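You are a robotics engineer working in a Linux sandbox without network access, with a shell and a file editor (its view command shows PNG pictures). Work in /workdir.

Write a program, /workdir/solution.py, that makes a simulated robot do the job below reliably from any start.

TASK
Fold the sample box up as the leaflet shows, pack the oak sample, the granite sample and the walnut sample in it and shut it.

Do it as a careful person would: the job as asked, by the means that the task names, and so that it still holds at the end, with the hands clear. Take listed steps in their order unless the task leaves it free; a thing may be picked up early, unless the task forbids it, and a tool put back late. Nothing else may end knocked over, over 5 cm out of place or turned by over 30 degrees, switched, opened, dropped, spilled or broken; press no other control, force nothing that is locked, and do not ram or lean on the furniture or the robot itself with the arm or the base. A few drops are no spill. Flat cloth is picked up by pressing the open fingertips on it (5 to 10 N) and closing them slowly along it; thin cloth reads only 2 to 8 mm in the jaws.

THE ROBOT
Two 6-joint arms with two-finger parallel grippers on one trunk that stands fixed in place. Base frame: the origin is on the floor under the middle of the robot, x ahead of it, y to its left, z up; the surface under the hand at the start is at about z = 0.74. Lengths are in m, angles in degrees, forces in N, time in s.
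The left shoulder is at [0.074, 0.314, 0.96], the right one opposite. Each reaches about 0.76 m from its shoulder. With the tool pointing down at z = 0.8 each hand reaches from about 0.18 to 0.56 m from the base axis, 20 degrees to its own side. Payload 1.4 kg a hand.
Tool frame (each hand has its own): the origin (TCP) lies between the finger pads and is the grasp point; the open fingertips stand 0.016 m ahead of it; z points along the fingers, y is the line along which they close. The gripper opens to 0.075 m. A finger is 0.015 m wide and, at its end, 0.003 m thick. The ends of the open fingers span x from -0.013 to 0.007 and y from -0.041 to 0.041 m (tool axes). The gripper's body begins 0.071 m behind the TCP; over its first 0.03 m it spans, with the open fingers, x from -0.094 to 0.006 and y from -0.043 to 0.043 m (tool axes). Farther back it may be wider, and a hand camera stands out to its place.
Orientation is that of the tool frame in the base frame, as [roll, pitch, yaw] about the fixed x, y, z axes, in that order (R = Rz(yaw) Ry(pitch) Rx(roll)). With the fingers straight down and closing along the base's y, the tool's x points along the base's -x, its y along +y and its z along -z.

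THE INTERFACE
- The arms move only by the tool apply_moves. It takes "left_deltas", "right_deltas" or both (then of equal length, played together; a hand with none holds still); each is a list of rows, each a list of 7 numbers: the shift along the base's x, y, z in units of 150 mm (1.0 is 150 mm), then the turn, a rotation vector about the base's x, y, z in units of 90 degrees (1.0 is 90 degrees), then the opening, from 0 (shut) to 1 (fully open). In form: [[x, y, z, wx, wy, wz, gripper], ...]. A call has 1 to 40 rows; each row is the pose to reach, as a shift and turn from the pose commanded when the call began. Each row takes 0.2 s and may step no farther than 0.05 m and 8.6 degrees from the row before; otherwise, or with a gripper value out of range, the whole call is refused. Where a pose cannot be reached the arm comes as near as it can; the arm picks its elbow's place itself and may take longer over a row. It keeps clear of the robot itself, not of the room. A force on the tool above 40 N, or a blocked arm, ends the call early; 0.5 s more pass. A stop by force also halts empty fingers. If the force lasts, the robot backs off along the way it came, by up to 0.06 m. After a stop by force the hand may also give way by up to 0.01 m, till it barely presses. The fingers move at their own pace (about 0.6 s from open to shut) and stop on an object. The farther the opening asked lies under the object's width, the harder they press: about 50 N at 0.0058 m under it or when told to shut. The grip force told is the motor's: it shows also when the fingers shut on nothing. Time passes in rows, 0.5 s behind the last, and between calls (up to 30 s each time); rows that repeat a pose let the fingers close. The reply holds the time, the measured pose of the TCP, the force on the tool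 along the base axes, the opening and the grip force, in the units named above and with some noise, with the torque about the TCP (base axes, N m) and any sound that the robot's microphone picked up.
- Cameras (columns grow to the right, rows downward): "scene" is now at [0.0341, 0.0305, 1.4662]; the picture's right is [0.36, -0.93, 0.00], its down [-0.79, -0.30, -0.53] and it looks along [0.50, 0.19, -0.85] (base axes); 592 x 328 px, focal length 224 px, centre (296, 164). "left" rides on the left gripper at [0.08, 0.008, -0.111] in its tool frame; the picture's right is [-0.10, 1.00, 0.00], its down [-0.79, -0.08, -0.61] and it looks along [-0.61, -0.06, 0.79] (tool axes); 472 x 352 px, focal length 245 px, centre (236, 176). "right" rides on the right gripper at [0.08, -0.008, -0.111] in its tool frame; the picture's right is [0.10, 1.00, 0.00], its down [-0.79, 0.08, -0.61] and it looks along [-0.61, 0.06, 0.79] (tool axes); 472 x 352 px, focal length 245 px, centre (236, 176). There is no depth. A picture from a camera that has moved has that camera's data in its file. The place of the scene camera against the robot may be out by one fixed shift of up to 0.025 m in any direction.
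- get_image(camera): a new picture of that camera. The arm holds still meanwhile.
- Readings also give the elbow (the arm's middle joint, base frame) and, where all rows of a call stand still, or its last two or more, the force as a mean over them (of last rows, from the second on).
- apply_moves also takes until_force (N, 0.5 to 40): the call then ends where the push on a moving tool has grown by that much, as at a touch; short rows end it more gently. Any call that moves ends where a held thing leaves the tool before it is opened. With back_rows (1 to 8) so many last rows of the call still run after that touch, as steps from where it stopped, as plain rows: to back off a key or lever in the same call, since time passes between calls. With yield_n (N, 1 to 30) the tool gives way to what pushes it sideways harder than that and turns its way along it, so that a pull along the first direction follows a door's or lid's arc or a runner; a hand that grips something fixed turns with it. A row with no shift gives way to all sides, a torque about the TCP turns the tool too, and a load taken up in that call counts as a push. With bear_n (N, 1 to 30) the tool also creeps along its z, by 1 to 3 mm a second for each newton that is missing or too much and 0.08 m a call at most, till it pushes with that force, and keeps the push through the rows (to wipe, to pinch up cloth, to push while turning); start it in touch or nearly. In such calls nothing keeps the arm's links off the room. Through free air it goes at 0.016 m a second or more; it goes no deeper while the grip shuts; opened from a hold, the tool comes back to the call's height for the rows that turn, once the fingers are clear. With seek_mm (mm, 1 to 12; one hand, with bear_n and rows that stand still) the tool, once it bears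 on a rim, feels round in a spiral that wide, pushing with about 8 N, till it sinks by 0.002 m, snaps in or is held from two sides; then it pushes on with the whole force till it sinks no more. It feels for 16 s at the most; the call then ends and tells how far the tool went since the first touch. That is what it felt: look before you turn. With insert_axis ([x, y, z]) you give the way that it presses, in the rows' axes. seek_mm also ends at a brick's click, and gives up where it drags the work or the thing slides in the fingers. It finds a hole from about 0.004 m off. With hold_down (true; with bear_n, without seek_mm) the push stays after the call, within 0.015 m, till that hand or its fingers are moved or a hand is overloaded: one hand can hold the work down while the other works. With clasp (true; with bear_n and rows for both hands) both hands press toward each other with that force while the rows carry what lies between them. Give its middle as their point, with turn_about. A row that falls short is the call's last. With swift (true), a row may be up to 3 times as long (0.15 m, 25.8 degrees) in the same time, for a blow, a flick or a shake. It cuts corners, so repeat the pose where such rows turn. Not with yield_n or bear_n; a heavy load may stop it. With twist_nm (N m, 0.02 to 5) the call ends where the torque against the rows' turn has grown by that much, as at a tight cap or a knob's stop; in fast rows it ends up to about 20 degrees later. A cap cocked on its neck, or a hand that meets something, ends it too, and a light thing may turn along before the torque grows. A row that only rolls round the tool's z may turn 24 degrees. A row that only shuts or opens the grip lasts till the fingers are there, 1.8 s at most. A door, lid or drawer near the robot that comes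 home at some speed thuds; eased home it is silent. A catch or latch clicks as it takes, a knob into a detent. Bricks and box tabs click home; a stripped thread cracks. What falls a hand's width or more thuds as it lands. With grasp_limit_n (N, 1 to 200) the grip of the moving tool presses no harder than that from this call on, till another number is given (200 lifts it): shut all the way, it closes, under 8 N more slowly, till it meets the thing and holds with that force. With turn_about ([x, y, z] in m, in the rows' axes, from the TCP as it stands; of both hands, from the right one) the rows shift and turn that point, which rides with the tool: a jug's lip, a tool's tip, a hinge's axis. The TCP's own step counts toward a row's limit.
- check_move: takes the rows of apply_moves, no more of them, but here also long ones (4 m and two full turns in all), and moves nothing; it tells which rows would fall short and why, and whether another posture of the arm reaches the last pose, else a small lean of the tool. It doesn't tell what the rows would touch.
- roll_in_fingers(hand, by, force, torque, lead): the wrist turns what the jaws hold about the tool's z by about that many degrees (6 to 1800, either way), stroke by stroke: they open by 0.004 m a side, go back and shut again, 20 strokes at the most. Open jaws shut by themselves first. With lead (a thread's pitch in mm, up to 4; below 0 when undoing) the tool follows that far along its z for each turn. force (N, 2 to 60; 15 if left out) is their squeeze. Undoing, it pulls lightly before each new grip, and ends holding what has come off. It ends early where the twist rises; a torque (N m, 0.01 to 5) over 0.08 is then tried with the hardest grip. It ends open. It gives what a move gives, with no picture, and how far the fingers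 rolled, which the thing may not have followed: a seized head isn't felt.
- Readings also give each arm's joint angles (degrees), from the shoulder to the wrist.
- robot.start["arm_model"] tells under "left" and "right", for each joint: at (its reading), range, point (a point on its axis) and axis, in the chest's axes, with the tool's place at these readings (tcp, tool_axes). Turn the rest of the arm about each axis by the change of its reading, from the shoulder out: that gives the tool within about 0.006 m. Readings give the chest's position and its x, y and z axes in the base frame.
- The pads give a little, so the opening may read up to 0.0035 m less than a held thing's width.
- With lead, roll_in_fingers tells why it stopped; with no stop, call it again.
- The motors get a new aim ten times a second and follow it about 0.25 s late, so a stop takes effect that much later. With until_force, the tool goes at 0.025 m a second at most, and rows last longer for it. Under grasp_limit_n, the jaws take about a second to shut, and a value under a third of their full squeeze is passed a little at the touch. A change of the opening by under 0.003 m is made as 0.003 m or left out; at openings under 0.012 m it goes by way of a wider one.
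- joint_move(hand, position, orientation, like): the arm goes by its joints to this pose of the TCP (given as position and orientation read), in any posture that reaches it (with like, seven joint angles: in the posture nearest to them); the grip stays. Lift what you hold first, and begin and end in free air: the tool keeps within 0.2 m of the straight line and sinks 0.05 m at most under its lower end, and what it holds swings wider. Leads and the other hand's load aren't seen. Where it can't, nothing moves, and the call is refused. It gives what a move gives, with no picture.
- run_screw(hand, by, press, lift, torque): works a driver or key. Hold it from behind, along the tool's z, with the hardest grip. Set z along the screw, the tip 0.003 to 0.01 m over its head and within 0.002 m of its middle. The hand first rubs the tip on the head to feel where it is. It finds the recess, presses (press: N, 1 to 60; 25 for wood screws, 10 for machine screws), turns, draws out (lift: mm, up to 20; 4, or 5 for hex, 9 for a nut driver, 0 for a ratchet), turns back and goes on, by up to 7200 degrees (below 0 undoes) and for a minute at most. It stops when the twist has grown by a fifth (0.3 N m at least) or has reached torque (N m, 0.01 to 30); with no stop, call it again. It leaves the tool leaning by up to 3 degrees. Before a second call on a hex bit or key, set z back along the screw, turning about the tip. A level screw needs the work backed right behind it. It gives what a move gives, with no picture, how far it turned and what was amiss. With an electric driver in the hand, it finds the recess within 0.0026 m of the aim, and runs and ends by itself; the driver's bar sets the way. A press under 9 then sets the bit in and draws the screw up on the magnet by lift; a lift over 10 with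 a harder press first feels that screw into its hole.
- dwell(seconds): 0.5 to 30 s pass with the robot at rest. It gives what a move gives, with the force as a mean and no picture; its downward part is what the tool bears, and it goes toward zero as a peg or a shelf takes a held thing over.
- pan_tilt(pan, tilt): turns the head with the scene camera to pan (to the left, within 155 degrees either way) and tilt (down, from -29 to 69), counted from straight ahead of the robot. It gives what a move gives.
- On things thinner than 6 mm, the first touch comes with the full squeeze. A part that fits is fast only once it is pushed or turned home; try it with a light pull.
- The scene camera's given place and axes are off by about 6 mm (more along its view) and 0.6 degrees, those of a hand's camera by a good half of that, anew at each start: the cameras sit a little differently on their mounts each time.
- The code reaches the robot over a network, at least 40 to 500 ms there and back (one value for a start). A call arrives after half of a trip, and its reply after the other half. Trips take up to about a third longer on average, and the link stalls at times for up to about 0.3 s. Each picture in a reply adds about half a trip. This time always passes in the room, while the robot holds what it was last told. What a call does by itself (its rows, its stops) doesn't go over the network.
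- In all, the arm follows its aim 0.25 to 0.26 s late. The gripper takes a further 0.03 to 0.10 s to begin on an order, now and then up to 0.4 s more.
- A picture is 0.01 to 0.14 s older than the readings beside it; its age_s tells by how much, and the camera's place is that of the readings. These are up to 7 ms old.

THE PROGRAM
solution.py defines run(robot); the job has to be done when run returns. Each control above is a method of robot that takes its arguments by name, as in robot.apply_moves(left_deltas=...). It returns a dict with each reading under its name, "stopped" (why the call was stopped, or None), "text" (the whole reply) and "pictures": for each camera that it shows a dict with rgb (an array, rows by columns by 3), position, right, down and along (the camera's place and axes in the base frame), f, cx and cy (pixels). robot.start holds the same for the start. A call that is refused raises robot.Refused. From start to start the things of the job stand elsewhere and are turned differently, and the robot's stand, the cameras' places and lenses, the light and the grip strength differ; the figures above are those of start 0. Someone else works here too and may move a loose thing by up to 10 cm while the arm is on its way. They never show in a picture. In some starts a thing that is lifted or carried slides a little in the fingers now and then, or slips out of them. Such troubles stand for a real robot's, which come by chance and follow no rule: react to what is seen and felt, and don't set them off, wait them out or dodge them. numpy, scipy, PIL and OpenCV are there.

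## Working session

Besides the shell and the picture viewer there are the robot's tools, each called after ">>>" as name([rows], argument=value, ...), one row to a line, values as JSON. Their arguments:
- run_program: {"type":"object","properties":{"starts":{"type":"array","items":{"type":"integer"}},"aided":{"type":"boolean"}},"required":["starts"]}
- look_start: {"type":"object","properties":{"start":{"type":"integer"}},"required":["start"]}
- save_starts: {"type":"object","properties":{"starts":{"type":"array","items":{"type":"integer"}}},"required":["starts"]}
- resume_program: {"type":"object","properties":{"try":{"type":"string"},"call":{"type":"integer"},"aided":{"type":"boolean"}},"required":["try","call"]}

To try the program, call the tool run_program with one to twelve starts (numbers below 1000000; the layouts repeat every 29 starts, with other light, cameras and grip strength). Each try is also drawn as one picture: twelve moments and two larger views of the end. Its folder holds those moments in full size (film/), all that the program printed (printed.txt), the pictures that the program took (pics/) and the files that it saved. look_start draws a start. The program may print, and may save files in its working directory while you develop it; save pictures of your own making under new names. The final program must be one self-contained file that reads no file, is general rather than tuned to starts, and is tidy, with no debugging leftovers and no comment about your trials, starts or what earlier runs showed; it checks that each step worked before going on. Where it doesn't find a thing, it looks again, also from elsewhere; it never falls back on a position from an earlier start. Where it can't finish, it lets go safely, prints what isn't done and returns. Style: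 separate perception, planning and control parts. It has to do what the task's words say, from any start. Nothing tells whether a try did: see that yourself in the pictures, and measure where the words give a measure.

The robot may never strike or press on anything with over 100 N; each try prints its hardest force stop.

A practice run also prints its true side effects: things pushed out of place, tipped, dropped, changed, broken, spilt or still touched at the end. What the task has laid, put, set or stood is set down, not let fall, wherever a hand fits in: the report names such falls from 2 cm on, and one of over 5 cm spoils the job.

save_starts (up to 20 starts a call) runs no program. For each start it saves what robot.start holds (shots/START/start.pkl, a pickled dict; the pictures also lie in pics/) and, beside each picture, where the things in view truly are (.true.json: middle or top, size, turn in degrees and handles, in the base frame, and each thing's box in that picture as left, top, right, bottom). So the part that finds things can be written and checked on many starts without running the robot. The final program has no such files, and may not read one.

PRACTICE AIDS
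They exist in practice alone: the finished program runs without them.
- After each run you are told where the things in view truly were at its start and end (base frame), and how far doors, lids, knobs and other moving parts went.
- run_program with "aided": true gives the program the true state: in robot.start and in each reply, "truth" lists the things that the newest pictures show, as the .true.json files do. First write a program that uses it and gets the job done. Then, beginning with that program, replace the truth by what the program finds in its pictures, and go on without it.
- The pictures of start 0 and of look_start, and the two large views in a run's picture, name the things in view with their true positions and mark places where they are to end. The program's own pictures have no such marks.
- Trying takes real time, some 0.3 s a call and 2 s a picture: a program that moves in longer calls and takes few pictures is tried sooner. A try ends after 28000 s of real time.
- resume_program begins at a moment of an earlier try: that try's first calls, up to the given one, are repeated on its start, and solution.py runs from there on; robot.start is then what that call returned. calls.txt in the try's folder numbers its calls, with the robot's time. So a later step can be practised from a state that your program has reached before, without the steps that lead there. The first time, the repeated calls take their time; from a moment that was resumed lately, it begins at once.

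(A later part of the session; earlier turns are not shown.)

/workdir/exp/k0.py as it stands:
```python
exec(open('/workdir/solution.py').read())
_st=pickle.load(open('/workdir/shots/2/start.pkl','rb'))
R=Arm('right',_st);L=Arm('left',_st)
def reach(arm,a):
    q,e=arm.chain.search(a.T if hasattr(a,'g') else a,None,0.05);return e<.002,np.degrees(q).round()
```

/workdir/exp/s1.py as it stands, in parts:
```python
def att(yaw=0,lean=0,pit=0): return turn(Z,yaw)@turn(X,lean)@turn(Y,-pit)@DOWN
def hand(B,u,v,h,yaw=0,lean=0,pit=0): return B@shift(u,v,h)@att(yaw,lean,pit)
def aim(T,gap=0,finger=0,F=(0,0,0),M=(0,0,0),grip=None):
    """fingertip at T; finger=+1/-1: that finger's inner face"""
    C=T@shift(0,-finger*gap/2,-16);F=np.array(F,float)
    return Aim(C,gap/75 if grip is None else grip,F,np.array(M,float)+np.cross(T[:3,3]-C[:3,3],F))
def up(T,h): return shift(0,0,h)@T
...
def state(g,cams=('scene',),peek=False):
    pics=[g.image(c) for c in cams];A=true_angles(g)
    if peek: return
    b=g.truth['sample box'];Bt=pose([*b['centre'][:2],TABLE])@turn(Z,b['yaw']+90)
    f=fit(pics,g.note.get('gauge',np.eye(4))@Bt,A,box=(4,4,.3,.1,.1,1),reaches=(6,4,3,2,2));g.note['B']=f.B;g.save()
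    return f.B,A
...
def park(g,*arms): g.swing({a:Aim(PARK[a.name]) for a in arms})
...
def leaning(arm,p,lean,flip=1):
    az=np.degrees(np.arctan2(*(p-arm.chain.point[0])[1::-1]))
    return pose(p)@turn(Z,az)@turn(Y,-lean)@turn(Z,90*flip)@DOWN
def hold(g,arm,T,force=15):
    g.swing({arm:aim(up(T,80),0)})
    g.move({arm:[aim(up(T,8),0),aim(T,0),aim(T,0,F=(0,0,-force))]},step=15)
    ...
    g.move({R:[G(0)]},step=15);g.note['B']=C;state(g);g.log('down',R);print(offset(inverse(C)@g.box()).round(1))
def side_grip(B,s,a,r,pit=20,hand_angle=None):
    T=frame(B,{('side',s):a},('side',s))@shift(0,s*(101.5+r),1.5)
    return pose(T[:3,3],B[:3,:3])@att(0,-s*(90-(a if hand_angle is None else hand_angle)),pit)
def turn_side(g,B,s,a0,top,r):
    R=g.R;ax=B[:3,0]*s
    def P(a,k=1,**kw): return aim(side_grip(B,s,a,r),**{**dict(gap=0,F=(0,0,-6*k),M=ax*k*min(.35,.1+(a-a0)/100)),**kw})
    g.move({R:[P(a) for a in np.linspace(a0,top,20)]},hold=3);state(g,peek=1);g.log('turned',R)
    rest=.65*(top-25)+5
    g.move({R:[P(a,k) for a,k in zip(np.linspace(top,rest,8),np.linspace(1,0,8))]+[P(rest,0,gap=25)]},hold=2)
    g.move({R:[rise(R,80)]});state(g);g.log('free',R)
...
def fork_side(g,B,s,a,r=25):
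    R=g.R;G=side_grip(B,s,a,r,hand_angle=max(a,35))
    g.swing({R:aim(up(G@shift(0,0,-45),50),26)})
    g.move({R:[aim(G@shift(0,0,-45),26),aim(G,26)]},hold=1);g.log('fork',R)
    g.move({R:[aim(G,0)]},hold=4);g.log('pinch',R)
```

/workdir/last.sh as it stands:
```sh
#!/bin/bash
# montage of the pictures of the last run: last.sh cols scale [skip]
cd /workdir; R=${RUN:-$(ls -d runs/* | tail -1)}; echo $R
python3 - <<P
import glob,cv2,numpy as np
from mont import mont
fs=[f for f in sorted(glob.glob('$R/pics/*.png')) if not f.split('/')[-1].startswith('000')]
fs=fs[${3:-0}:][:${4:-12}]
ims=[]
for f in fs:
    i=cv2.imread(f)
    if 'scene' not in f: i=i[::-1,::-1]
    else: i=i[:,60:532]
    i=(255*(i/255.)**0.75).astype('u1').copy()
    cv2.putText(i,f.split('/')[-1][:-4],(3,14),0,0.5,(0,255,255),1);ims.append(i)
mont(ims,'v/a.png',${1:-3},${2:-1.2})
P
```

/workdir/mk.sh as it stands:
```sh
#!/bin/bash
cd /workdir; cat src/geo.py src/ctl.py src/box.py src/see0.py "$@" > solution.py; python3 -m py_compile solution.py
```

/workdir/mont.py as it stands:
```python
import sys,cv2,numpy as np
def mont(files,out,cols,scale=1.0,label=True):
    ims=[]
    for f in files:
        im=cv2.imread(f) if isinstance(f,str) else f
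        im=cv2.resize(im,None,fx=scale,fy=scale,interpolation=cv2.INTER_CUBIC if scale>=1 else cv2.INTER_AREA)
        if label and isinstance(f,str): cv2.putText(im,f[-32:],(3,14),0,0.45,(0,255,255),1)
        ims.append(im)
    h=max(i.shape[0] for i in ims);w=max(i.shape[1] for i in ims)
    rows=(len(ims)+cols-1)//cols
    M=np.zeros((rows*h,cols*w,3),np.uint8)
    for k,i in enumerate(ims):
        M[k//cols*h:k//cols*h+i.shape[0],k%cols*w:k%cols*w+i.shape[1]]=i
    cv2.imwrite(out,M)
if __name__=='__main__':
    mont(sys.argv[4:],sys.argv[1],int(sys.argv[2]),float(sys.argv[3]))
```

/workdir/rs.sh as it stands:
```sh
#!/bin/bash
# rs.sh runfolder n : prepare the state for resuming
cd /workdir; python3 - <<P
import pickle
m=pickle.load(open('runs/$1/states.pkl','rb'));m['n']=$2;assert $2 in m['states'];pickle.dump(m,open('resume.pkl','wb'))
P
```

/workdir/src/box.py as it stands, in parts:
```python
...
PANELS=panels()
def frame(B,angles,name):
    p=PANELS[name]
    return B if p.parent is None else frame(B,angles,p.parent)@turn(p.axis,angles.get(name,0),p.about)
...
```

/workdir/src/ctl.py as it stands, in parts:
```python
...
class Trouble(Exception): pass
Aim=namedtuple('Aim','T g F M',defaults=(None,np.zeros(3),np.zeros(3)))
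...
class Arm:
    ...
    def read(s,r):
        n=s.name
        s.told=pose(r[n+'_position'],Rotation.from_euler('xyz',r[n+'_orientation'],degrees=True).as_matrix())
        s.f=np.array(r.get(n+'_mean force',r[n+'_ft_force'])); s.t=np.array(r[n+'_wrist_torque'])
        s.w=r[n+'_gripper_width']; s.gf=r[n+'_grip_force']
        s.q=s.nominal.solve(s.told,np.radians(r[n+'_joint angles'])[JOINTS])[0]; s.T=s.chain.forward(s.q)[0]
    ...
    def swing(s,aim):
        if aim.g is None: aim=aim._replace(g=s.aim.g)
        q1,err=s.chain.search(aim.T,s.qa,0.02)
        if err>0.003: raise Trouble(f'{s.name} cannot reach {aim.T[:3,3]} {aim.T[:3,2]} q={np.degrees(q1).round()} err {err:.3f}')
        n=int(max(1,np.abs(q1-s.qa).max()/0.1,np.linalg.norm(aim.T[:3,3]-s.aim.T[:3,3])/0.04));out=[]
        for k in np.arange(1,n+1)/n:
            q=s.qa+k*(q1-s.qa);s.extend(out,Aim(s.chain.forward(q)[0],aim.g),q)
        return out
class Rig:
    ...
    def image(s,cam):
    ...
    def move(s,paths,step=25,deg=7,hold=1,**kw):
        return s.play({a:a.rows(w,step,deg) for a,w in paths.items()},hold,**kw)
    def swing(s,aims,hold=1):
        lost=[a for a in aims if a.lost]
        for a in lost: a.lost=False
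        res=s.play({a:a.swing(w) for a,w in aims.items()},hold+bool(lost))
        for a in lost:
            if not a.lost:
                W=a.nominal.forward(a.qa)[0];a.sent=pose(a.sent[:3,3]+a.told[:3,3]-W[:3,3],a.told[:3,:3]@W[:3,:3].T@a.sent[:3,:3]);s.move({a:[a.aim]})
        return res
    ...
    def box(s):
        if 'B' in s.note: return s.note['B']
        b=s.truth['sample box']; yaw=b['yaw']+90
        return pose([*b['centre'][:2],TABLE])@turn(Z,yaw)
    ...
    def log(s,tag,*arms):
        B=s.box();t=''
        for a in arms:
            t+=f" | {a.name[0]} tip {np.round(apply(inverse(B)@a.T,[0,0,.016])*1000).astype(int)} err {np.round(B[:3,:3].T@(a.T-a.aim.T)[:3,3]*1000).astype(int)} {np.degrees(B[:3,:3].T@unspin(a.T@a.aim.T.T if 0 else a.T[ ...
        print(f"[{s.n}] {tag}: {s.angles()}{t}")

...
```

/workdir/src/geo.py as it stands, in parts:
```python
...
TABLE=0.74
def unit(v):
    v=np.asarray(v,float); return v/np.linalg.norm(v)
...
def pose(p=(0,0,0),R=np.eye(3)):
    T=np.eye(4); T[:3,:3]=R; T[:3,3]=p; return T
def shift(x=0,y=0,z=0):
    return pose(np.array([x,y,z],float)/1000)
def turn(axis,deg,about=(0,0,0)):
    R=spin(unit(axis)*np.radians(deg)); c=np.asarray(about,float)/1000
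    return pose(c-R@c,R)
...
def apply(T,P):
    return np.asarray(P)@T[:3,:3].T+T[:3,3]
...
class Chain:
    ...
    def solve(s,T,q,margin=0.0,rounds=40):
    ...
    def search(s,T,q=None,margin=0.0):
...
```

>>> resume_program(try="036_start2", call=75, aided=true)

```text
start 2: the program crashed; ended at 173 s after 12 calls; force stops 0; side effects: none; picture: runs/037_start2/film.png
truly, at the start (base frame, m): sample box middle [0.454, -0.297, 0.741], turned -126.0 degrees; oak sample middle [0.657, 0.135, 0.758], turned -178.0 degrees; sample box inside top [0.456, -0.298, 0.743], turned -126.0 degrees; granite sample middle [0.661, 0.029, 0.758], turned -178.0 degrees; walnut sample middle [0.665, -0.077, 0.758], turned -178.0 degrees; orange work t-shirt middle [0.437, 0.073, 0.751], its own corners (two of the hem, then the upper outer ends) [[0.392, 0.23, 0.749], [0.484, 0.23, 0.75], [0.537, 0.128, 0.75], [0.336, 0.128, 0.75]], the middle of its top edge [0.437, 0.256, 0.742], 28% lying open; sample box inner wall middle [0.328, -0.204, 0.741], turned to -0.0 degrees (shut 90.0, open 0.0); sample box wall top middle [0.35, -0.22, 0.741], turned to -0.0 degrees (shut 90.0, open 0.0); sample box front wall middle [0.373, -0.236, 0.741], turned to -0.0 degrees (shut 90.0, open 0.0); sample box right front ear middle [0.297, -0.337, 0.741], turned to -0.0 degrees (shut 90.0, open 0.0); sample box left front ear middle [0.447, -0.134, 0.741], turned to -0.0 degrees (shut 90.0, open 0.0); sample box right side middle [0.379, -0.398, 0.741], turned to 0.0 degrees (shut 90.0, open 0.0); sample box left side middle [0.529, -0.195, 0.741], turned to 0.0 degrees (shut 90.0, open 0.0); sample box back wall middle [0.536, -0.357, 0.741], turned to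 -0.0 degrees (shut 90.0, open 0.0); sample box right back ear middle [0.461, -0.458, 0.741], turned to 0.0 degrees (shut 90.0, open 0.0); sample box left back ear middle [0.61, -0.255, 0.741], turned to 0.0 degrees (shut 90.0, open 0.0)
truly, at the end (base frame, m): sample box middle [0.397, -0.286, 0.742], turned -92.0 degrees; oak sample middle [0.657, 0.135, 0.758], turned -178.0 degrees; sample box inside top [0.398, -0.286, 0.743], turned -92.0 degrees; granite sample middle [0.661, 0.029, 0.758], turned -178.0 degrees; walnut sample middle [0.665, -0.077, 0.758], turned -178.0 degrees; sample box right front ear middle [0.292, -0.393, 0.765], turned to -13.7 degrees (shut 90.0, open 0.0); sample box right side middle [0.393, -0.39, 0.766], turned to 84.6 degrees (shut 90.0, open 0.0); sample box wall top middle [0.268, -0.282, 0.742], turned to 0.0 degrees (shut 90.0, open 0.0); sample box front wall middle [0.295, -0.283, 0.742], turned to 0.3 degrees (shut 90.0, open 0.0); sample box inner wall middle [0.24, -0.281, 0.742], turned to -0.0 degrees (shut 90.0, open 0.0); sample box right back ear middle [0.493, -0.399, 0.765], turned to -13.8 degrees (shut 90.0, open 0.0); orange work t-shirt middle [0.437, 0.073, 0.751], its own corners (two of the hem, then the upper outer ends) [[0.392, 0.23, 0.749], [0.484, 0.23, 0.75], [0.537, 0.128, 0.75], [0.336, 0.128, 0.75]], the middle of its top edge [0.437, 0.256, 0.742], 28% lying open; sample box back wall middle [0.498, -0.289, 0.742], turned to 0.0 degrees (shut 90.0, open 0.0); sample box left front ear middle [0.298, -0.161, 0.755], turned to 1.1 degrees (shut 90.0, open 0.0); sample box left side middle [0.4, -0.163, 0.755], turned to 32.0 degrees (shut 90.0, open 0.0); sample box right lid wing middle [0.593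, -0.408, 0.742], turned to -0.0 degrees (shut 90.0, open 0.0)
truly, parts that move: sample box inner wall turns from 90 (shut) to 0 (open) degrees: -0 at the start, -0 to -0 on the way, -0 at the end; sample box wall top turns from 90 (shut) to 0 (open) degrees: -0 at the start, -0.1 to -0 on the way, 0 at the end; sample box front wall turns from 90 (shut) to 0 (open) degrees: -0 at the start, -0.1 to 1.3 on the way, 0.3 at the end; sample box right front ear turns from 90 (shut) to 0 (open) degrees: -0 at the start, -27.9 to 0.1 on the way, -13.7 at the end; sample box left front ear turns from 90 (shut) to 0 (open) degrees: -0 at the start, -0 to 4.4 on the way, 1.1 at the end; sample box right side turns from 90 (shut) to 0 (open) degrees: 0 at the start, -0.2 to 149.9 on the way, 84.6 at the end; sample box left side turns from 90 (shut) to 0 (open) degrees: 0 at the start, 0 to 65.4 on the way, 32 at the end; sample box back wall turns from 90 (shut) to 0 (open) degrees: -0 at the start, -0.4 to 14.1 on the way, 0 at the end
[79] fork: box [0.395, -0.291, 0.742] -2.0 t0 RFE=-7 RS=78 LS=32 RBE=-8 | r tip [  -1 -107   26] err [-1  0  0] [0 0 0] F [ 1 -2 -1] w25
[80] pinch: box [0.396, -0.289, 0.742] -2.0 t0 RFE=-7 RS=78 LS=32 RBE=-8 | r tip [  -1 -107   26] err [-1  0  0] [0 0 0] F [ 0 -1  2] w2
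[82] turned: box [0.397, -0.288, 0.741] -2.0 t0 RFE=-28 RS=150 LS=32 RBE=-28 | r tip [  0 -81  16] err [ 0 -2  5] [ 0 -1 -1] F [-5 -4 14] w4
[85] free: box [0.397, -0.286, 0.742] -2.0 t0 RFE=-14 RS=85 LS=32 RBE=-14 | r tip [   0 -108  107] err [ 1 -1  1] [0 0 0] F [-1  1 -4] w25
Traceback (most recent call last):
  File "solution.py", line 453, in run
    fork_side(g,B,s,a)
    ~~~~~~~~~^^^^^^^^^
  File "solution.py", line 446, in fork_side
    g.swing({R:aim(up(G@shift(0,0,-45),50),26)})
    ~~~~~~~^^^^^^^^^^^^^^^^^^^^^^^^^^^^^^^^^^^^^
  File "solution.py", line 181, in swing
    res=s.play({a:a.swing(w) for a,w in aims.items()},hold+bool(lost))
                  ~~~~~~~^^^
  File "solution.py", line 119, in swing
    if err>0.003: raise Trouble(f'{s.name} cannot reach {aim.T[:3,3]} {aim.T[:3,2]} q={np.degrees(q1).round()} err {err:.3f}')
                  ^^^^^^^^^^^^^^^^^^^^^^^^^^^^^^^^^^^^^^^^^^^^^^^^^^^^^^^^^^^^^^^^^^^^^^^^^^^^^^^^^^^^^^^^^^^^^^^^^^^^^^^^^^^^
<run_path>.Trouble: right cannot reach [ 0.386 -0.108  0.838] [ 0.313 -0.782 -0.539] q=[ 47.  66.  54.  87. 141.  52.] err 0.041
```

```bash
cd /workdir; cat > exp/k1.py <<'P'
exec(open('/workdir/exp/k0.py').read())
for c in ((.35,-.3),(.39,-.3),(.43,-.3),(.39,-.26),(.39,-.34)):
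    B=pose([*c,TABLE])
    for s in (-1,1):
        out={}
        for pit in (15,20,25,30,35,40):
            G=side_grip(B,s,32,25,pit,35);W=[up(G@shift(0,0,-45),30),G]+[side_grip(B,s,a,25,pit) for a in (90,130,158)]
            r=[reach(R,aim(w,0)) for w in W];out[pit]=''.join('.' if k[0] else 'X' for k in r)+str(int(min(k[1][2] for k in r)))
        print(c,s,out)
P
python3 exp/k1.py
```

```text
(0.35, -0.3) -1 {15: '.....77', 20: '.....84', 25: '.....90', 30: '.....96', 35: '.....103', 40: '.....109'}
(0.35, -0.3) 1 {15: '.....77', 20: '.....84', 25: '.....90', 30: '.....96', 35: '.....103', 40: '.....109'}
(0.39, -0.3) -1 {15: 'X....66', 20: '.....75', 25: '.....83', 30: '.....90', 35: '.....98', 40: '.....105'}
(0.39, -0.3) 1 {15: 'X....66', 20: '.....74', 25: '.....83', 30: '.....90', 35: '.....98', 40: '.....105'}
(0.43, -0.3) -1 {15: 'X....50', 20: '.....63', 25: '.....74', 30: '.....83', 35: '.....92', 40: '.....101'}
(0.43, -0.3) 1 {15: 'X....50', 20: '.....63', 25: '.....73', 30: '.....83', 35: '.....92', 40: '.....101'}
(0.39, -0.26) -1 {15: '.....80', 20: '.....88', 25: '.....95', 30: '.....103', 35: '.....110', 40: '.....118'}
(0.39, -0.26) 1 {15: 'X....42', 20: 'X....57', 25: '.....67', 30: '.....76', 35: '.....84', 40: '....X92'}
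(0.39, -0.34) -1 {15: 'X....42', 20: 'X....57', 25: '.....67', 30: '.....76', 35: '.....84', 40: '....X92'}
(0.39, -0.34) 1 {15: '.....80', 20: '.....88', 25: '.....95', 30: '.....103', 35: '.....110', 40: '.....117'}
```

```bash
cd /workdir; sed -i 's/def side_grip(B,s,a,r,pit=20,/def side_grip(B,s,a,r,pit=28,/; s/g.swing({R:aim(up(G@shift(0,0,-45),50),26)})/g.swing({R:aim(up(G@shift(0,0,-45),30),26)})/' exp/s1.py
cat >> exp/s1.py <<'P'
def grip(point,z,x): return pose(np.array(point)/1000,np.c_[x,np.cross(z,x),z])
def place(x,y,yaw): return pose([x,y,TABLE])@turn(Z,yaw)
def yaw_of(B): return np.degrees(np.arctan2(B[1,0],B[0,0]))
def take(g,arm,G,gap=26,back=50):
    g.swing({arm:aim(up(G@shift(0,0,-back),30),gap)})
    g.move({arm:[aim(G@shift(0,0,-back),gap),aim(G,gap)]},hold=1)
    g.move({arm:[aim(G,0)]},hold=4)
def leave(g,arm,G,gap=26,back=60):
    g.move({arm:[aim(G,gap)]},hold=3);g.move({arm:[aim(G@shift(0,0,-back),gap)]})
def slide(g,B,A,goals,s=-1):
    R=g.R;G=frame(np.eye(4),A,('side',s))@grip((30,s*125,1.5),-s*Y,-X)
    take(g,R,B@G);g.log('took',R)
    g.move({R:[aim(up(C@G,1)) for C in goals]},step=15,deg=4,hold=2);g.log('slid',R)
    leave(g,R,goals[-1]@G)
def fold_ear(g,B,A,k,top):
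    R=g.R;end=1 if k[0]=='back ear' else -1;s=k[1];best=None
    for out,r,h in ((1,34,24),(-1,46,27)):
        G=grip((end*(73.2+r),s*(100+h),1.5),-s*Y,-end*out*X)
        P=lambda a:frame(B,{**A,k:a},k)@G
        try:
            q=R.chain.search(aim(P(A[k])).T,R.qa,.05)[0]
            for a in np.linspace(A[k],top,9):
                q,e=R.chain.solve(aim(P(a)).T,q,.05)
                if e>.002: raise Trouble()
            break
        except Trouble: pass
    else: raise Trouble('no grip for ear')
    take(g,R,P(A[k]));g.log(f'ear {out}',R)
    ax=frame(B,A,k)[:3,:3]@PANELS[k].axis
    g.move({R:[aim(P(a),M=ax*.14*min(1,a/130)) for a in np.linspace(A[k],top,25)]},deg=8,hold=3);state(g,peek=1);g.log('over',R)
    rest=max(top/2,top-65)
    g.move({R:[aim(P(a)) for a in np.linspace(top,rest,10)]},deg=8);leave(g,R,P(rest))
P
cat > exp/r.py <<'P'
def run(robot):
    g=Rig(robot);L,R=g.L,g.R
    park(g,R);B,A=state(g);a=A['side',1]
    fork_side(g,B,1,a)
    turn_side(g,B,1,max(a,35),158,25)
    park(g,R);B,A=state(g);g.log('sides')
    slide(g,B,A,[place(.39,-.42,20),place(.39,-.42,90)])
    park(g,R);B,A=state(g);g.log('turned')
    hold(g,L,leaning(L,apply(B,[.25,0,.004]),30),10);g.log('hold',L)
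    for s in (1,-1):
        fold_ear(g,B,A,('front ear',s),152);park(g,R);B,A=state(g);g.log('ear done')
P
./mk.sh exp/s1.py exp/r.py; ./rs.sh 037_start2 85
```

```text
(no output)
```

>>> resume_program(try="037_start2", call=85, aided=true)

```text
start 2: the program crashed; ended at 242 s after 32 calls; force stops 0; side effects: sample box lid is still touched; picture: runs/038_start2/film.png
truly, at the start (base frame, m): sample box middle [0.454, -0.297, 0.741], turned -126.0 degrees; oak sample middle [0.657, 0.135, 0.758], turned -178.0 degrees; sample box inside top [0.456, -0.298, 0.743], turned -126.0 degrees; granite sample middle [0.661, 0.029, 0.758], turned -178.0 degrees; walnut sample middle [0.665, -0.077, 0.758], turned -178.0 degrees; orange work t-shirt middle [0.437, 0.073, 0.751], its own corners (two of the hem, then the upper outer ends) [[0.392, 0.23, 0.749], [0.484, 0.23, 0.75], [0.537, 0.128, 0.75], [0.336, 0.128, 0.75]], the middle of its top edge [0.437, 0.256, 0.742], 28% lying open; sample box inner wall middle [0.328, -0.204, 0.741], turned to -0.0 degrees (shut 90.0, open 0.0); sample box wall top middle [0.35, -0.22, 0.741], turned to -0.0 degrees (shut 90.0, open 0.0); sample box front wall middle [0.373, -0.236, 0.741], turned to -0.0 degrees (shut 90.0, open 0.0); sample box right front ear middle [0.297, -0.337, 0.741], turned to -0.0 degrees (shut 90.0, open 0.0); sample box left front ear middle [0.447, -0.134, 0.741], turned to -0.0 degrees (shut 90.0, open 0.0); sample box right side middle [0.379, -0.398, 0.741], turned to 0.0 degrees (shut 90.0, open 0.0); sample box left side middle [0.529, -0.195, 0.741], turned to 0.0 degrees (shut 90.0, open 0.0); sample box back wall middle [0.536, -0.357, 0.741], turned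 to -0.0 degrees (shut 90.0, open 0.0); sample box right back ear middle [0.461, -0.458, 0.741], turned to 0.0 degrees (shut 90.0, open 0.0); sample box left back ear middle [0.61, -0.255, 0.741], turned to 0.0 degrees (shut 90.0, open 0.0)
truly, at the end (base frame, m): sample box middle [0.383, -0.422, 0.742], turned 0.0 degrees; oak sample middle [0.657, 0.135, 0.758], turned -178.0 degrees; sample box inside top [0.383, -0.42, 0.743], turned 0.0 degrees; granite sample middle [0.661, 0.029, 0.758], turned -178.0 degrees; walnut sample middle [0.665, -0.077, 0.758], turned -178.0 degrees; sample box lid flap middle [0.385, -0.133, 0.742], turned to 0.1 degrees (shut 90.0, open 0.0); sample box lid middle [0.385, -0.225, 0.741], turned to -0.0 degrees (shut 90.0, open 0.0); sample box left lid wing middle [0.269, -0.221, 0.742], turned to 1.3 degrees (shut 90.0, open 0.0); sample box right lid wing middle [0.5, -0.222, 0.741], turned to 0.0 degrees (shut 90.0, open 0.0); sample box back wall middle [0.384, -0.321, 0.742], turned to -0.0 degrees (shut 90.0, open 0.0); sample box left back ear middle [0.273, -0.321, 0.765], turned to -9.8 degrees (shut 90.0, open 0.0); sample box right back ear middle [0.494, -0.323, 0.765], turned to -13.8 degrees (shut 90.0, open 0.0); sample box left front ear middle [0.305, -0.499, 0.771], turned to 81.3 degrees (shut 90.0, open 0.0); sample box left side middle [0.277, -0.421, 0.766], turned to 78.6 degrees (shut 90.0, open 0.0); orange work t-shirt middle [0.437, 0.072, 0.751], its own corners (two of the hem, then the upper outer ends) [[0.392, 0.23, 0.749], [0.483, 0.23, 0.75], [0.537, 0.128, 0.75], [0.336, 0.128, 0.75]], the middle of its top edge [0.437, 0.256, 0.742], 28% lying open; sample box right side middle [0.487, -0.423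, 0.766], turned to 84.3 degrees (shut 90.0, open 0.0)
truly, parts that move: sample box inner wall turns from 90 (shut) to 0 (open) degrees: -0 at the start, -0 to -0 on the way, -0 at the end; sample box wall top turns from 90 (shut) to 0 (open) degrees: -0 at the start, -0 to -0 on the way, 0 at the end; sample box front wall turns from 90 (shut) to 0 (open) degrees: -0 at the start, -0 to 0.3 on the way, 0.2 at the end; sample box right front ear turns from 90 (shut) to 0 (open) degrees: -0 at the start, -27.9 to -0 on the way, -13.6 at the end; sample box left front ear turns from 90 (shut) to 0 (open) degrees: -0 at the start, -19.5 to 152.3 on the way, 81.3 at the end; sample box right side turns from 90 (shut) to 0 (open) degrees: 0 at the start, 0 to 149.9 on the way, 84.3 at the end; sample box left side turns from 90 (shut) to 0 (open) degrees: 0 at the start, 0 to 146.6 on the way, 78.6 at the end; sample box back wall turns from 90 (shut) to 0 (open) degrees: -0 at the start, -0 to 0.1 on the way, -0 at the end
[89] fork: box [0.397, -0.286, 0.742] -2.0 t0 RS=85 LS=32 | r tip [ -3 128  18] err [-3  5  3] [0 0 1] F [ 0  8 -1] w25
[90] pinch: box [0.398, -0.288, 0.741] -2.0 t0 RS=84 LS=33 | r tip [ -1 120  21] err [-1 -2  6] [-2  0  1] F [0 4 0] w2
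[92] turned: box [0.405, -0.28, 0.741] -3.0 t0 RFE=-14 LFE=-20 RS=84 LS=147 RBE=-14 LBE=-20 | r tip [ 5 78 22] err [ 5 -1 11] [ 1 -2  0] F [-4  1 16] w6
[95] free: box [0.405, -0.28, 0.742] -2.0 t0 RFE=-14 LFE=-10 RS=84 LS=80 RBE=-14 LBE=-10 | r tip [ -5  98 106] err [0 0 0] [0 0 0] F [ 2  0 -3] w25
[97] sides: box [0.405, -0.28, 0.742] -2.0 t0 RFE=-14 LFE=-10 RS=84 LS=80 RBE=-14
[100] took: box [0.406, -0.277, 0.742] -3.0 t0 RFE=-14 RS=84 LS=79 RBE=-14 LBE=-10 | r tip [  29 -102   24] err [-1  2 -1] [0 0 0] F [-2  0  2] w2
[101] slid: box [0.383, -0.422, 0.742] 90.0 t0 RFE=-14 RS=84 LS=79 RBE=-14 LBE=-10 | r tip [  87 -113   25] err [-1  0 -1] [0 0 0] F [ 6 -1 -1] w2
[105] turned: box [0.383, -0.422, 0.742] 90.0 t0 RFE=-14 LFE=-10 RS=84 LS=79 RBE=-14 LBE=-10
[107] hold: box [0.383, -0.422, 0.742] 90.0 t0 LFE=-10 RS=84 LS=79 RBE=-14 LBE=-10 | l tip [254   5  -1] err [ 4  5 -5] [ 1 -1  0] F [ 0  0 12] w0
[110] ear 1: box [0.383, -0.422, 0.742] 90.0 t0 LFE=-10 LS=78 LBE=-10 | r tip [-106  110   23] err [ 1 -1  1] [0 0 0] F [-1  1  2] w2
[112] over: box [0.383, -0.422, 0.742] 90.0 t0 LS=79 RBE=-14 LBE=-10 | r tip [-44  90  27] err [-1  0  0] [0 1 1] F [-3 -3 -2] w2
[117] ear done: box [0.383, -0.422, 0.742] 90.0 t0 LFE=81 RS=84 LS=79 RBE=-14 LBE=-10
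Traceback (most recent call last):
  File "solution.py", line 491, in run
    fold_ear(g,B,A,('front ear',s),152);park(g,R);B,A=state(g);g.log('ear done')
    ~~~~~~~~^^^^^^^^^^^^^^^^^^^^^^^^^^^
  File "solution.py", line 475, in fold_ear
    else: raise Trouble('no grip for ear')
          ^^^^^^^^^^^^^^^^^^^^^^^^^^^^^^^^
<run_path>.Trouble: no grip for ear
```

```bash
cd /workdir; python3 - <<'P'
s=open('exp/s1.py').read()
a=s.index('def fold_ear')
s=s[:a]+'''def tilted(arm,T,deg):
    d=unit((arm.chain.point[0]-T[:3,3])*[1,1,0])
    return pose(T[:3,3],turn(np.cross(Z,d),deg)[:3,:3]@T[:3,:3])
def feasible(arm,aims):
    q=arm.chain.search(aims[0].T,arm.qa,.05)[0]
    for a in aims:
        q,e=arm.chain.solve(a.T,q,.05)
        if e>.002: return False
    return True
def fold_ear(g,B,A,k,top):
    R=g.R;end=1 if k[0]=='back ear' else -1;s=k[1]
    for tilt,(out,r,h) in [(t,w) for t in (0,4,8,12,16) for w in ((1,34,24),(-1,46,27))]:
        G=grip((end*(73.2+r),s*(100+h),1.5),-s*Y,-end*out*X)
        P=lambda a:tilted(R,frame(B,{**A,k:a},k)@G,tilt)
        if feasible(R,[aim(P(A[k])@shift(0,0,-45))]+[aim(P(a)) for a in np.linspace(A[k],top,9)]): break
    else: raise Trouble('no grip for ear')
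    take(g,R,P(A[k]),back=40);g.log(f'ear {out} {tilt}',R)
    ax=frame(B,A,k)[:3,:3]@PANELS[k].axis
    g.move({R:[aim(P(a),M=ax*.14*min(1,a/130)) for a in np.linspace(A[k],top,25)]},deg=8,hold=3);state(g,peek=1);g.log('over',R)
    rest=max(top/2,top-68)
    g.move({R:[aim(P(a)) for a in np.linspace(top,rest,10)]},deg=8);leave(g,R,P(rest),back=45)
def roll_aim(B,phi,pair,lean,gap,r=36,k=1,push=0,down=0):
    """tip of the inner finger on the inner wall's outer face"""
    F=frame(np.eye(4),{'front':phi,'top':pair/2,'inner':pair/2},'inner');p=apply(F,[-(132.4+r)/1000,0,0])
    n=F[:3,2];t=-F[:3,0];w=-frame(np.eye(4),{'front':phi},'front')[:3,0]
    return p,n,t,w
def roll_front(g,B,peek=()):
    R=g.R;u=B[:3,0]
    def H(p,lean): return B@pose(p)@turn(Z,-90)@att(0,lean,0)
    def W(phi,pair,lean,gap,N,T,r=36,thick=3,extra=(0,0,0),depth=0):
        p,n,t,w=roll_aim(B,phi,pair,lean,gap,r)
        return aim(H(p,lean)@shift(0,-thick,depth),gap,1,F=B[:3,:3]@(N*n+T*t+np.array(extra)))
    def E(phi,pair,lean,N,T,out=0):
        p,n,t,w=roll_aim(B,phi,pair,lean,60,48+out)
        return aim(H(p,lean)@shift(0,-5.5,12),60,1,F=B[:3,:3]@(N*n+T*t))
    e=E(0,0,20,0,0,15)
    g.swing({R:Aim(up(e.T,70),e.g)})
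    g.move({R:[e,E(0,0,20,0,0),E(0,0,20,0,-5.5)]},step=15,hold=2);g.log('edge',R)
    g.move({R:[E(p,p*.8,20,.0026*p*1.0/.06,-np.interp(p,[0,25,45],[5.5,5,2])) for p in range(3,46,3)]},step=30,hold=1);state(g,peek=1);g.log('lifted',R)
    for part in ([(52,45,20,60,2.8,.5),(62,55,20,60,3.4,2),(75,72,20,60,4.4,3),(87,90,18,58,5.3,3.6)],[(90,110,14,52,6.4,3),(90,130,8,40,7.5,3)],[(90,150,4,27,8.5,0),(90,165,0,17,9,0)]):
        A=[]
        for phi,pair,lean,gap,N,T in part:
            a=W(phi,pair,lean,gap,N,T,thick=np.interp(phi+pair,[100,180,230],[3,1.5,0]))
            if pair>100: a=a._replace(F=np.array([*(u*np.interp(pair,[90,130],[3.6,1]))[:2],-np.interp(pair,[90,130,165],[5.3,7,5])]))
            A.append(a)
        g.move({R:A},step=8,hold=1);state(g,peek=1);g.log('roll',R)
    G=H(np.array([-.0731,0,.014]),0)
    g.move({R:[aim(G,0,F=-6*Z)]},hold=5);state(g,peek=1);g.log('squeezed',R)
    leave(g,R,G,gap=40)
'''
open('exp/s1.py','w').write(s)
P
cat > exp/r.py <<'P'
def run(robot):
    g=Rig(robot);L,R=g.L,g.R
    B,A=state(g)
    slide(g,B,A,[place(.38,-.42,20),place(.355,-.42,90)])
    park(g,R);B,A=state(g);g.log('turned')
    hold(g,L,leaning(L,apply(B,[.25,0,.004]),30),10);g.log('hold',L)
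    for s in (1,-1):
        fold_ear(g,B,A,('front ear',s),158);park(g,R);B,A=state(g);g.log('ear done')
    roll_front(g,B);park(g,R);B,A=state(g);g.log('rolled')
P
./mk.sh exp/s1.py exp/r.py; ./rs.sh 038_start2 96
```

```text
(no output)
```

>>> resume_program(try="038_start2", call=96, aided=true)

```text
start 2: the program crashed; ended at 242 s after 21 calls; force stops 0; side effects: sample box lid is still touched; picture: runs/039_start2/film.png
truly, at the start (base frame, m): sample box middle [0.454, -0.297, 0.741], turned -126.0 degrees; oak sample middle [0.657, 0.135, 0.758], turned -178.0 degrees; sample box inside top [0.456, -0.298, 0.743], turned -126.0 degrees; granite sample middle [0.661, 0.029, 0.758], turned -178.0 degrees; walnut sample middle [0.665, -0.077, 0.758], turned -178.0 degrees; orange work t-shirt middle [0.437, 0.073, 0.751], its own corners (two of the hem, then the upper outer ends) [[0.392, 0.23, 0.749], [0.484, 0.23, 0.75], [0.537, 0.128, 0.75], [0.336, 0.128, 0.75]], the middle of its top edge [0.437, 0.256, 0.742], 28% lying open; sample box inner wall middle [0.328, -0.204, 0.741], turned to -0.0 degrees (shut 90.0, open 0.0); sample box wall top middle [0.35, -0.22, 0.741], turned to -0.0 degrees (shut 90.0, open 0.0); sample box front wall middle [0.373, -0.236, 0.741], turned to -0.0 degrees (shut 90.0, open 0.0); sample box right front ear middle [0.297, -0.337, 0.741], turned to -0.0 degrees (shut 90.0, open 0.0); sample box left front ear middle [0.447, -0.134, 0.741], turned to -0.0 degrees (shut 90.0, open 0.0); sample box right side middle [0.379, -0.398, 0.741], turned to 0.0 degrees (shut 90.0, open 0.0); sample box left side middle [0.529, -0.195, 0.741], turned to 0.0 degrees (shut 90.0, open 0.0);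 sample box back wall middle [0.536, -0.357, 0.741], turned to -0.0 degrees (shut 90.0, open 0.0); sample box right back ear middle [0.461, -0.458, 0.741], turned to 0.0 degrees (shut 90.0, open 0.0); sample box left back ear middle [0.61, -0.255, 0.741], turned to 0.0 degrees (shut 90.0, open 0.0)
truly, at the end (base frame, m): sample box middle [0.348, -0.422, 0.742], turned 0.0 degrees; oak sample middle [0.657, 0.135, 0.758], turned -178.0 degrees; sample box inside top [0.348, -0.42, 0.743], turned 0.0 degrees; granite sample middle [0.661, 0.029, 0.758], turned -178.0 degrees; walnut sample middle [0.665, -0.077, 0.758], turned -178.0 degrees; sample box lid flap middle [0.349, -0.133, 0.742], turned to 0.1 degrees (shut 90.0, open 0.0); sample box lid middle [0.349, -0.225, 0.741], turned to -0.0 degrees (shut 90.0, open 0.0); sample box left lid wing middle [0.233, -0.221, 0.742], turned to 1.3 degrees (shut 90.0, open 0.0); sample box right lid wing middle [0.464, -0.222, 0.741], turned to 0.0 degrees (shut 90.0, open 0.0); sample box back wall middle [0.348, -0.321, 0.742], turned to -0.0 degrees (shut 90.0, open 0.0); sample box left back ear middle [0.237, -0.321, 0.764], turned to -9.8 degrees (shut 90.0, open 0.0); sample box right back ear middle [0.459, -0.323, 0.765], turned to -13.8 degrees (shut 90.0, open 0.0); sample box left front ear middle [0.269, -0.498, 0.772], turned to 84.5 degrees (shut 90.0, open 0.0); sample box left side middle [0.241, -0.421, 0.766], turned to 77.9 degrees (shut 90.0, open 0.0); orange work t-shirt middle [0.437, 0.072, 0.751], its own corners (two of the hem, then the upper outer ends) [[0.392, 0.23, 0.749], [0.483, 0.23, 0.75], [0.537, 0.128, 0.75], [0.336, 0.128, 0.75]], the middle of its top edge [0.437, 0.256, 0.742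], 28% lying open; sample box front wall middle [0.347, -0.523, 0.742], turned to 0.2 degrees (shut 90.0, open 0.0)
truly, parts that move: sample box inner wall turns from 90 (shut) to 0 (open) degrees: -0 at the start, -0 to -0 on the way, -0 at the end; sample box wall top turns from 90 (shut) to 0 (open) degrees: -0 at the start, -0 to -0 on the way, 0 at the end; sample box front wall turns from 90 (shut) to 0 (open) degrees: -0 at the start, -0 to 0.3 on the way, 0.2 at the end; sample box right front ear turns from 90 (shut) to 0 (open) degrees: -0 at the start, -13.7 to -0 on the way, -13.6 at the end; sample box left front ear turns from 90 (shut) to 0 (open) degrees: -0 at the start, -19.5 to 158.2 on the way, 84.5 at the end; sample box right side turns from 90 (shut) to 0 (open) degrees: 0 at the start, 0 to 84.6 on the way, 83.9 at the end; sample box left side turns from 90 (shut) to 0 (open) degrees: 0 at the start, 0 to 146.6 on the way, 77.9 at the end; sample box back wall turns from 90 (shut) to 0 (open) degrees: -0 at the start, -0.8 to 0.1 on the way, -0 at the end
[100] took: box [0.406, -0.276, 0.742] -3.0 t0 RFE=-14 RS=84 LS=79 RBE=-14 LBE=-10 | r tip [  29 -101   23] err [-1  2 -2] [0 0 0] F [ 0 -1  2] w2
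[101] slid: box [0.348, -0.422, 0.742] 90.0 t0 RFE=-14 RS=84 LS=79 RBE=-14 LBE=-10 | r tip [  51 -114   24] err [-2  0 -2] [0 0 0] F [ 6 -1 -1] w2
[105] turned: box [0.348, -0.422, 0.742] 90.0 t0 RFE=-14 LFE=-10 RS=84 LS=79 RBE=-14 LBE=-10
[107] hold: box [0.348, -0.422, 0.742] 90.0 t0 LFE=-10 LS=79 RBE=-14 LBE=-10 | l tip [255   4  -1] err [ 5  4 -5] [ 1 -1  0] F [ 3  1 14] w0
[110] ear 1 0: box [0.348, -0.422, 0.742] 90.0 t0 LFE=-10 LS=78 LBE=-10 | r tip [-106  110   23] err [ 1 -2  1] [ 0 -1  0] F [-2  0  2] w2
[112] over: box [0.348, -0.422, 0.742] 90.0 t0 LS=78 RBE=-14 LBE=-10 | r tip [-43  93  26] err [-2  0  0] [0 0 0] F [ 0 -4 -3] w2
[117] ear done: box [0.348, -0.422, 0.742] 90.0 t0 LFE=84 LS=78 RBE=-14 LBE=-10
Traceback (most recent call last):
  File "solution.py", line 519, in run
    fold_ear(g,B,A,('front ear',s),158);park(g,R);B,A=state(g);g.log('ear done')
    ~~~~~~~~^^^^^^^^^^^^^^^^^^^^^^^^^^^
  File "solution.py", line 478, in fold_ear
    else: raise Trouble('no grip for ear')
          ^^^^^^^^^^^^^^^^^^^^^^^^^^^^^^^^
<run_path>.Trouble: no grip for ear
```

```bash
cd /workdir; python3 - <<'P'
s=open('exp/s1.py').read()
s=s.replace("for tilt,(out,r,h) in [(t,w) for t in (0,4,8,12,16) for w in ((1,34,24),(-1,46,27))]:","for tilt,skew,(out,r,h) in [(t,d,w) for t in (0,4,8,12,16) for d in (0,10,20,30) for w in ((1,34,24),(-1,46,27))]:")
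s=s.replace("        if feasible(R,[aim(P(A[k])@shift(0,0,-45))]+[aim(P(a)) for a in np.linspace(A[k],top,9)]): break","        a0=A[k]+skew;G0=pose(P(A[k]+skew/4)[:3,3],P(a0)[:3,:3])\n        if feasible(R,[aim(up(G0@shift(0,0,-40),30))]+[aim(P(a)) for a in np.linspace(a0,top,9)]): break")
s=s.replace("take(g,R,P(A[k]),back=40);g.log(f'ear {out} {tilt}',R)","take(g,R,G0,gap=30,back=40,then=P(a0));g.log(f'ear {out} {tilt} {skew}',R)")
s=s.replace("for a in np.linspace(A[k],top,25)]","for a in np.linspace(a0,top,25)]")
s=s.replace("def take(g,arm,G,gap=26,back=50):","def take(g,arm,G,gap=26,back=50,then=None):").replace("    g.move({arm:[aim(G,0)]},hold=4)\ndef leave","    g.move({arm:[aim(G if then is None else then,gap),aim(G if then is None else then,0)]},hold=4)\ndef leave")
open('exp/s1.py','w').write(s)
P
cat > exp/r.py <<'P'
def run(robot):
    g=Rig(robot);L,R=g.L,g.R
    B,A=state(g)
    for s in (-1,):
        fold_ear(g,B,A,('front ear',s),158);park(g,R);B,A=state(g);g.log('ear done')
    roll_front(g,B);park(g,R);B,A=state(g);g.log('rolled')
P
./mk.sh exp/s1.py exp/r.py; ./rs.sh 039_start2 116
```

```text
(no output)
```

>>> resume_program(try="039_start2", call=116, aided=true)

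```text
start 2: the program crashed; ended at 265 s after 11 calls; force stops 0; side effects: sample box lid is still touched; picture: runs/040_start2/film.png
truly, at the start (base frame, m): sample box middle [0.454, -0.297, 0.741], turned -126.0 degrees; oak sample middle [0.657, 0.135, 0.758], turned -178.0 degrees; sample box inside top [0.456, -0.298, 0.743], turned -126.0 degrees; granite sample middle [0.661, 0.029, 0.758], turned -178.0 degrees; walnut sample middle [0.665, -0.077, 0.758], turned -178.0 degrees; orange work t-shirt middle [0.437, 0.073, 0.751], its own corners (two of the hem, then the upper outer ends) [[0.392, 0.23, 0.749], [0.484, 0.23, 0.75], [0.537, 0.128, 0.75], [0.336, 0.128, 0.75]], the middle of its top edge [0.437, 0.256, 0.742], 28% lying open; sample box inner wall middle [0.328, -0.204, 0.741], turned to -0.0 degrees (shut 90.0, open 0.0); sample box wall top middle [0.35, -0.22, 0.741], turned to -0.0 degrees (shut 90.0, open 0.0); sample box front wall middle [0.373, -0.236, 0.741], turned to -0.0 degrees (shut 90.0, open 0.0); sample box right front ear middle [0.297, -0.337, 0.741], turned to -0.0 degrees (shut 90.0, open 0.0); sample box left front ear middle [0.447, -0.134, 0.741], turned to -0.0 degrees (shut 90.0, open 0.0); sample box right side middle [0.379, -0.398, 0.741], turned to 0.0 degrees (shut 90.0, open 0.0); sample box left side middle [0.529, -0.195, 0.741], turned to 0.0 degrees (shut 90.0, open 0.0); sample box back wall middle [0.536, -0.357, 0.741], turned to -0.0 degrees (shut 90.0, open 0.0); sample box right back ear middle [0.461, -0.458, 0.741], turned to 0.0 degrees (shut 90.0, open 0.0); sample box left back ear middle [0.61, -0.255, 0.741], turned to 0.0 degrees (shut 90.0, open 0.0)
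truly, at the end (base frame, m): sample box middle [0.338, -0.419, 0.742], turned -4.0 degrees; oak sample middle [0.657, 0.135, 0.758], turned -178.0 degrees; sample box inside top [0.338, -0.417, 0.743], turned -4.0 degrees; granite sample middle [0.661, 0.029, 0.758], turned -178.0 degrees; walnut sample middle [0.665, -0.077, 0.758], turned -178.0 degrees; sample box lid flap middle [0.358, -0.131, 0.742], turned to 0.3 degrees (shut 90.0, open 0.0); sample box lid middle [0.351, -0.222, 0.741], turned to 0.0 degrees (shut 90.0, open 0.0); sample box left lid wing middle [0.236, -0.211, 0.742], turned to 1.3 degrees (shut 90.0, open 0.0); sample box right lid wing middle [0.467, -0.227, 0.742], turned to 0.0 degrees (shut 90.0, open 0.0); sample box back wall middle [0.345, -0.318, 0.742], turned to -0.0 degrees (shut 90.0, open 0.0); sample box left back ear middle [0.234, -0.311, 0.764], turned to -9.8 degrees (shut 90.0, open 0.0); sample box right back ear middle [0.457, -0.327, 0.764], turned to -13.7 degrees (shut 90.0, open 0.0); sample box left front ear middle [0.254, -0.489, 0.772], turned to 84.4 degrees (shut 90.0, open 0.0); sample box left side middle [0.231, -0.412, 0.766], turned to 77.9 degrees (shut 90.0, open 0.0); orange work t-shirt middle [0.437, 0.072, 0.751], its own corners (two of the hem, then the upper outer ends) [[0.392, 0.23, 0.749], [0.483, 0.23, 0.75], [0.537, 0.128, 0.75], [0.336, 0.128, 0.75]], the middle of its top edge [0.437, 0.256, 0.742], 28% lying open; sample box front wall middle [0.331, -0.52, 0.742], turned to 0.1 degrees (shut 90.0, open 0.0)
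truly, parts that move: sample box inner wall turns from 90 (shut) to 0 (open) degrees: -0 at the start, -0 to -0 on the way, -0 at the end; sample box wall top turns from 90 (shut) to 0 (open) degrees: -0 at the start, -0 to -0 on the way, -0 at the end; sample box front wall turns from 90 (shut) to 0 (open) degrees: -0 at the start, -0 to 0.2 on the way, 0.1 at the end; sample box right front ear turns from 90 (shut) to 0 (open) degrees: -0 at the start, -13.7 to 137.9 on the way, 137.9 at the end; sample box left front ear turns from 90 (shut) to 0 (open) degrees: -0 at the start, -10.3 to 158.2 on the way, 84.4 at the end; sample box right side turns from 90 (shut) to 0 (open) degrees: 0 at the start, 0 to 84.4 on the way, 79.6 at the end; sample box left side turns from 90 (shut) to 0 (open) degrees: 0 at the start, 0 to 79.5 on the way, 77.9 at the end; sample box back wall turns from 90 (shut) to 0 (open) degrees: -0 at the start, -0.8 to 2.1 on the way, -0 at the end
[120] ear -1 0 20: box [0.347, -0.422, 0.743] 90.0 t1 RFE=5 LFE=84 RS=84 | r tip [-119  -98   23] err [ 0  1 -5] [0 0 0] F [-2 -6  0] w2
[122] over: box [0.333, -0.419, 0.745] 85.0 t2 LFE=84 RS=78 BW=2 RBE=-14 | r tip [-42 -62  30] err [-10  24   1] [ 5  1 11] F [-6  0  1] w3
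[127] ear done: box [0.338, -0.419, 0.742] 86.0 t0 LFE=84 LS=78 RBE=-14 LBE=-10
Traceback (most recent call last):
  File "solution.py", line 518, in run
    roll_front(g,B);park(g,R);B,A=state(g);g.log('rolled')
    ~~~~~~~~~~^^^^^
  File "solution.py", line 500, in roll_front
    g.swing({R:Aim(up(e.T,70),e.g)})
    ~~~~~~~^^^^^^^^^^^^^^^^^^^^^^^^^
  File "solution.py", line 181, in swing
    res=s.play({a:a.swing(w) for a,w in aims.items()},hold+bool(lost))
                  ~~~~~~~^^^
  File "solution.py", line 119, in swing
    if err>0.003: raise Trouble(f'{s.name} cannot reach {aim.T[:3,3]} {aim.T[:3,2]} q={np.degrees(q1).round()} err {err:.3f}')
                  ^^^^^^^^^^^^^^^^^^^^^^^^^^^^^^^^^^^^^^^^^^^^^^^^^^^^^^^^^^^^^^^^^^^^^^^^^^^^^^^^^^^^^^^^^^^^^^^^^^^^^^^^^^^^
<run_path>.Trouble: right cannot reach [ 0.327 -0.646  0.802] [ 0.023  0.342 -0.94 ] q=[-53.  77.  26.  87.  78. -53.] err 0.047
```

```bash
cd /workdir; ./last.sh 3 1.0 0 3; ls runs/040_start2/film
```

```text
runs/040_start2
00_191s.png
01_207s.png
02_207s.png
03_218s.png
04_234s.png
05_242s.png
06_242s.png
07_257s.png
08_257s.png
09_265s.png
10_265s.png
11_265s.png
```

View /workdir/runs/040_start2/film.png

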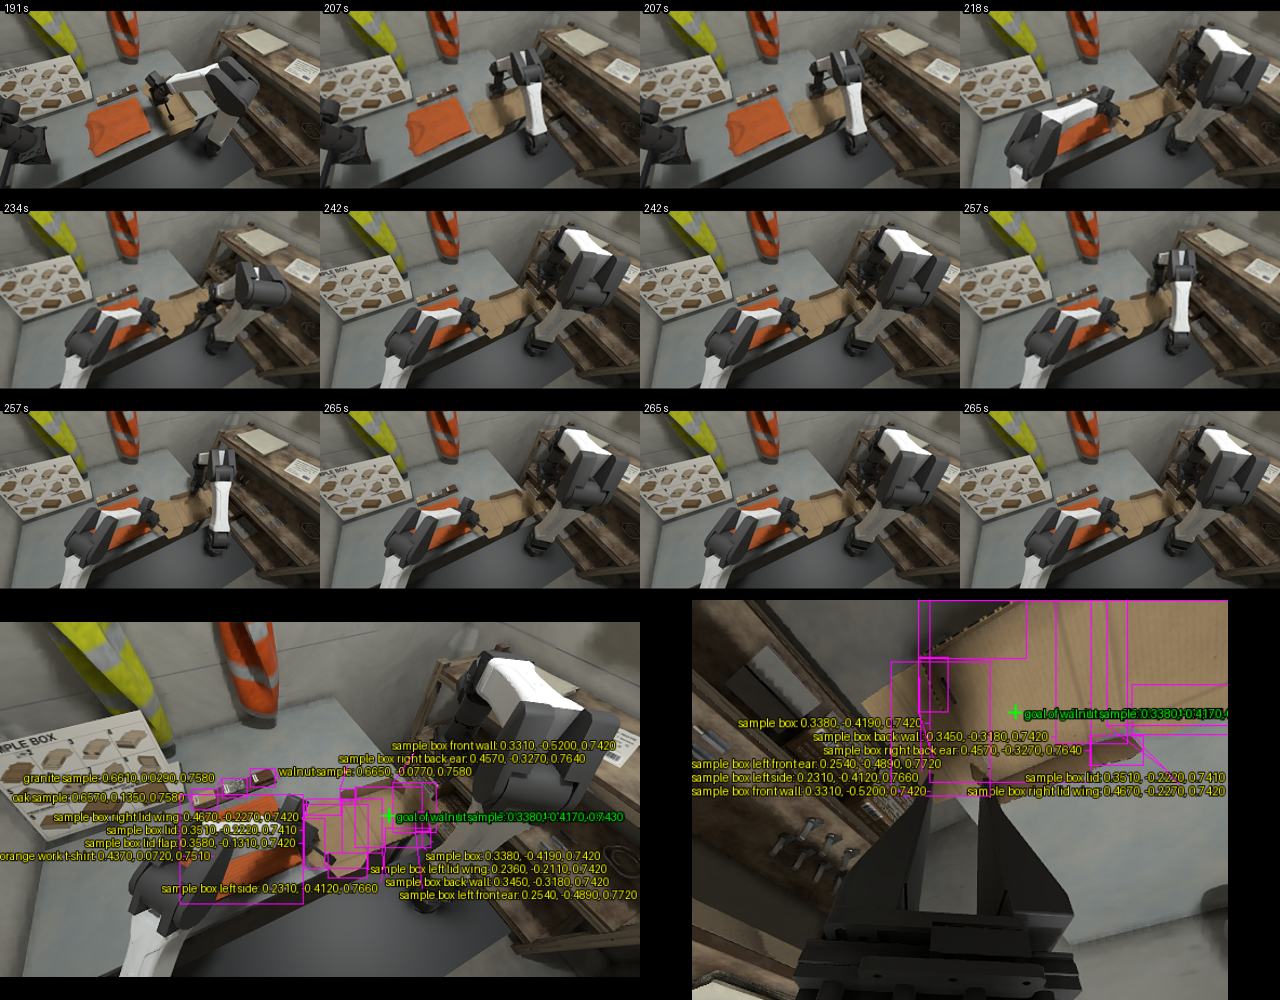

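```bash
cd /workdir; cat > exp/r.py <<'P'
def run(robot):
    g=Rig(robot);L,R=g.L,g.R;B=g.box()
    for T in (hand(B,-40,-60,90,-90,0,10),hand(B,-100,-50,90,-60,10,10),hand(B,-30,-60,80,-150,0,10)):
        g.swing({R:Aim(T,1)});g.image('right');g.log('look')
P
./mk.sh exp/s1.py exp/r.py; ./rs.sh 040_start2 127
```

```text
(no output)
```

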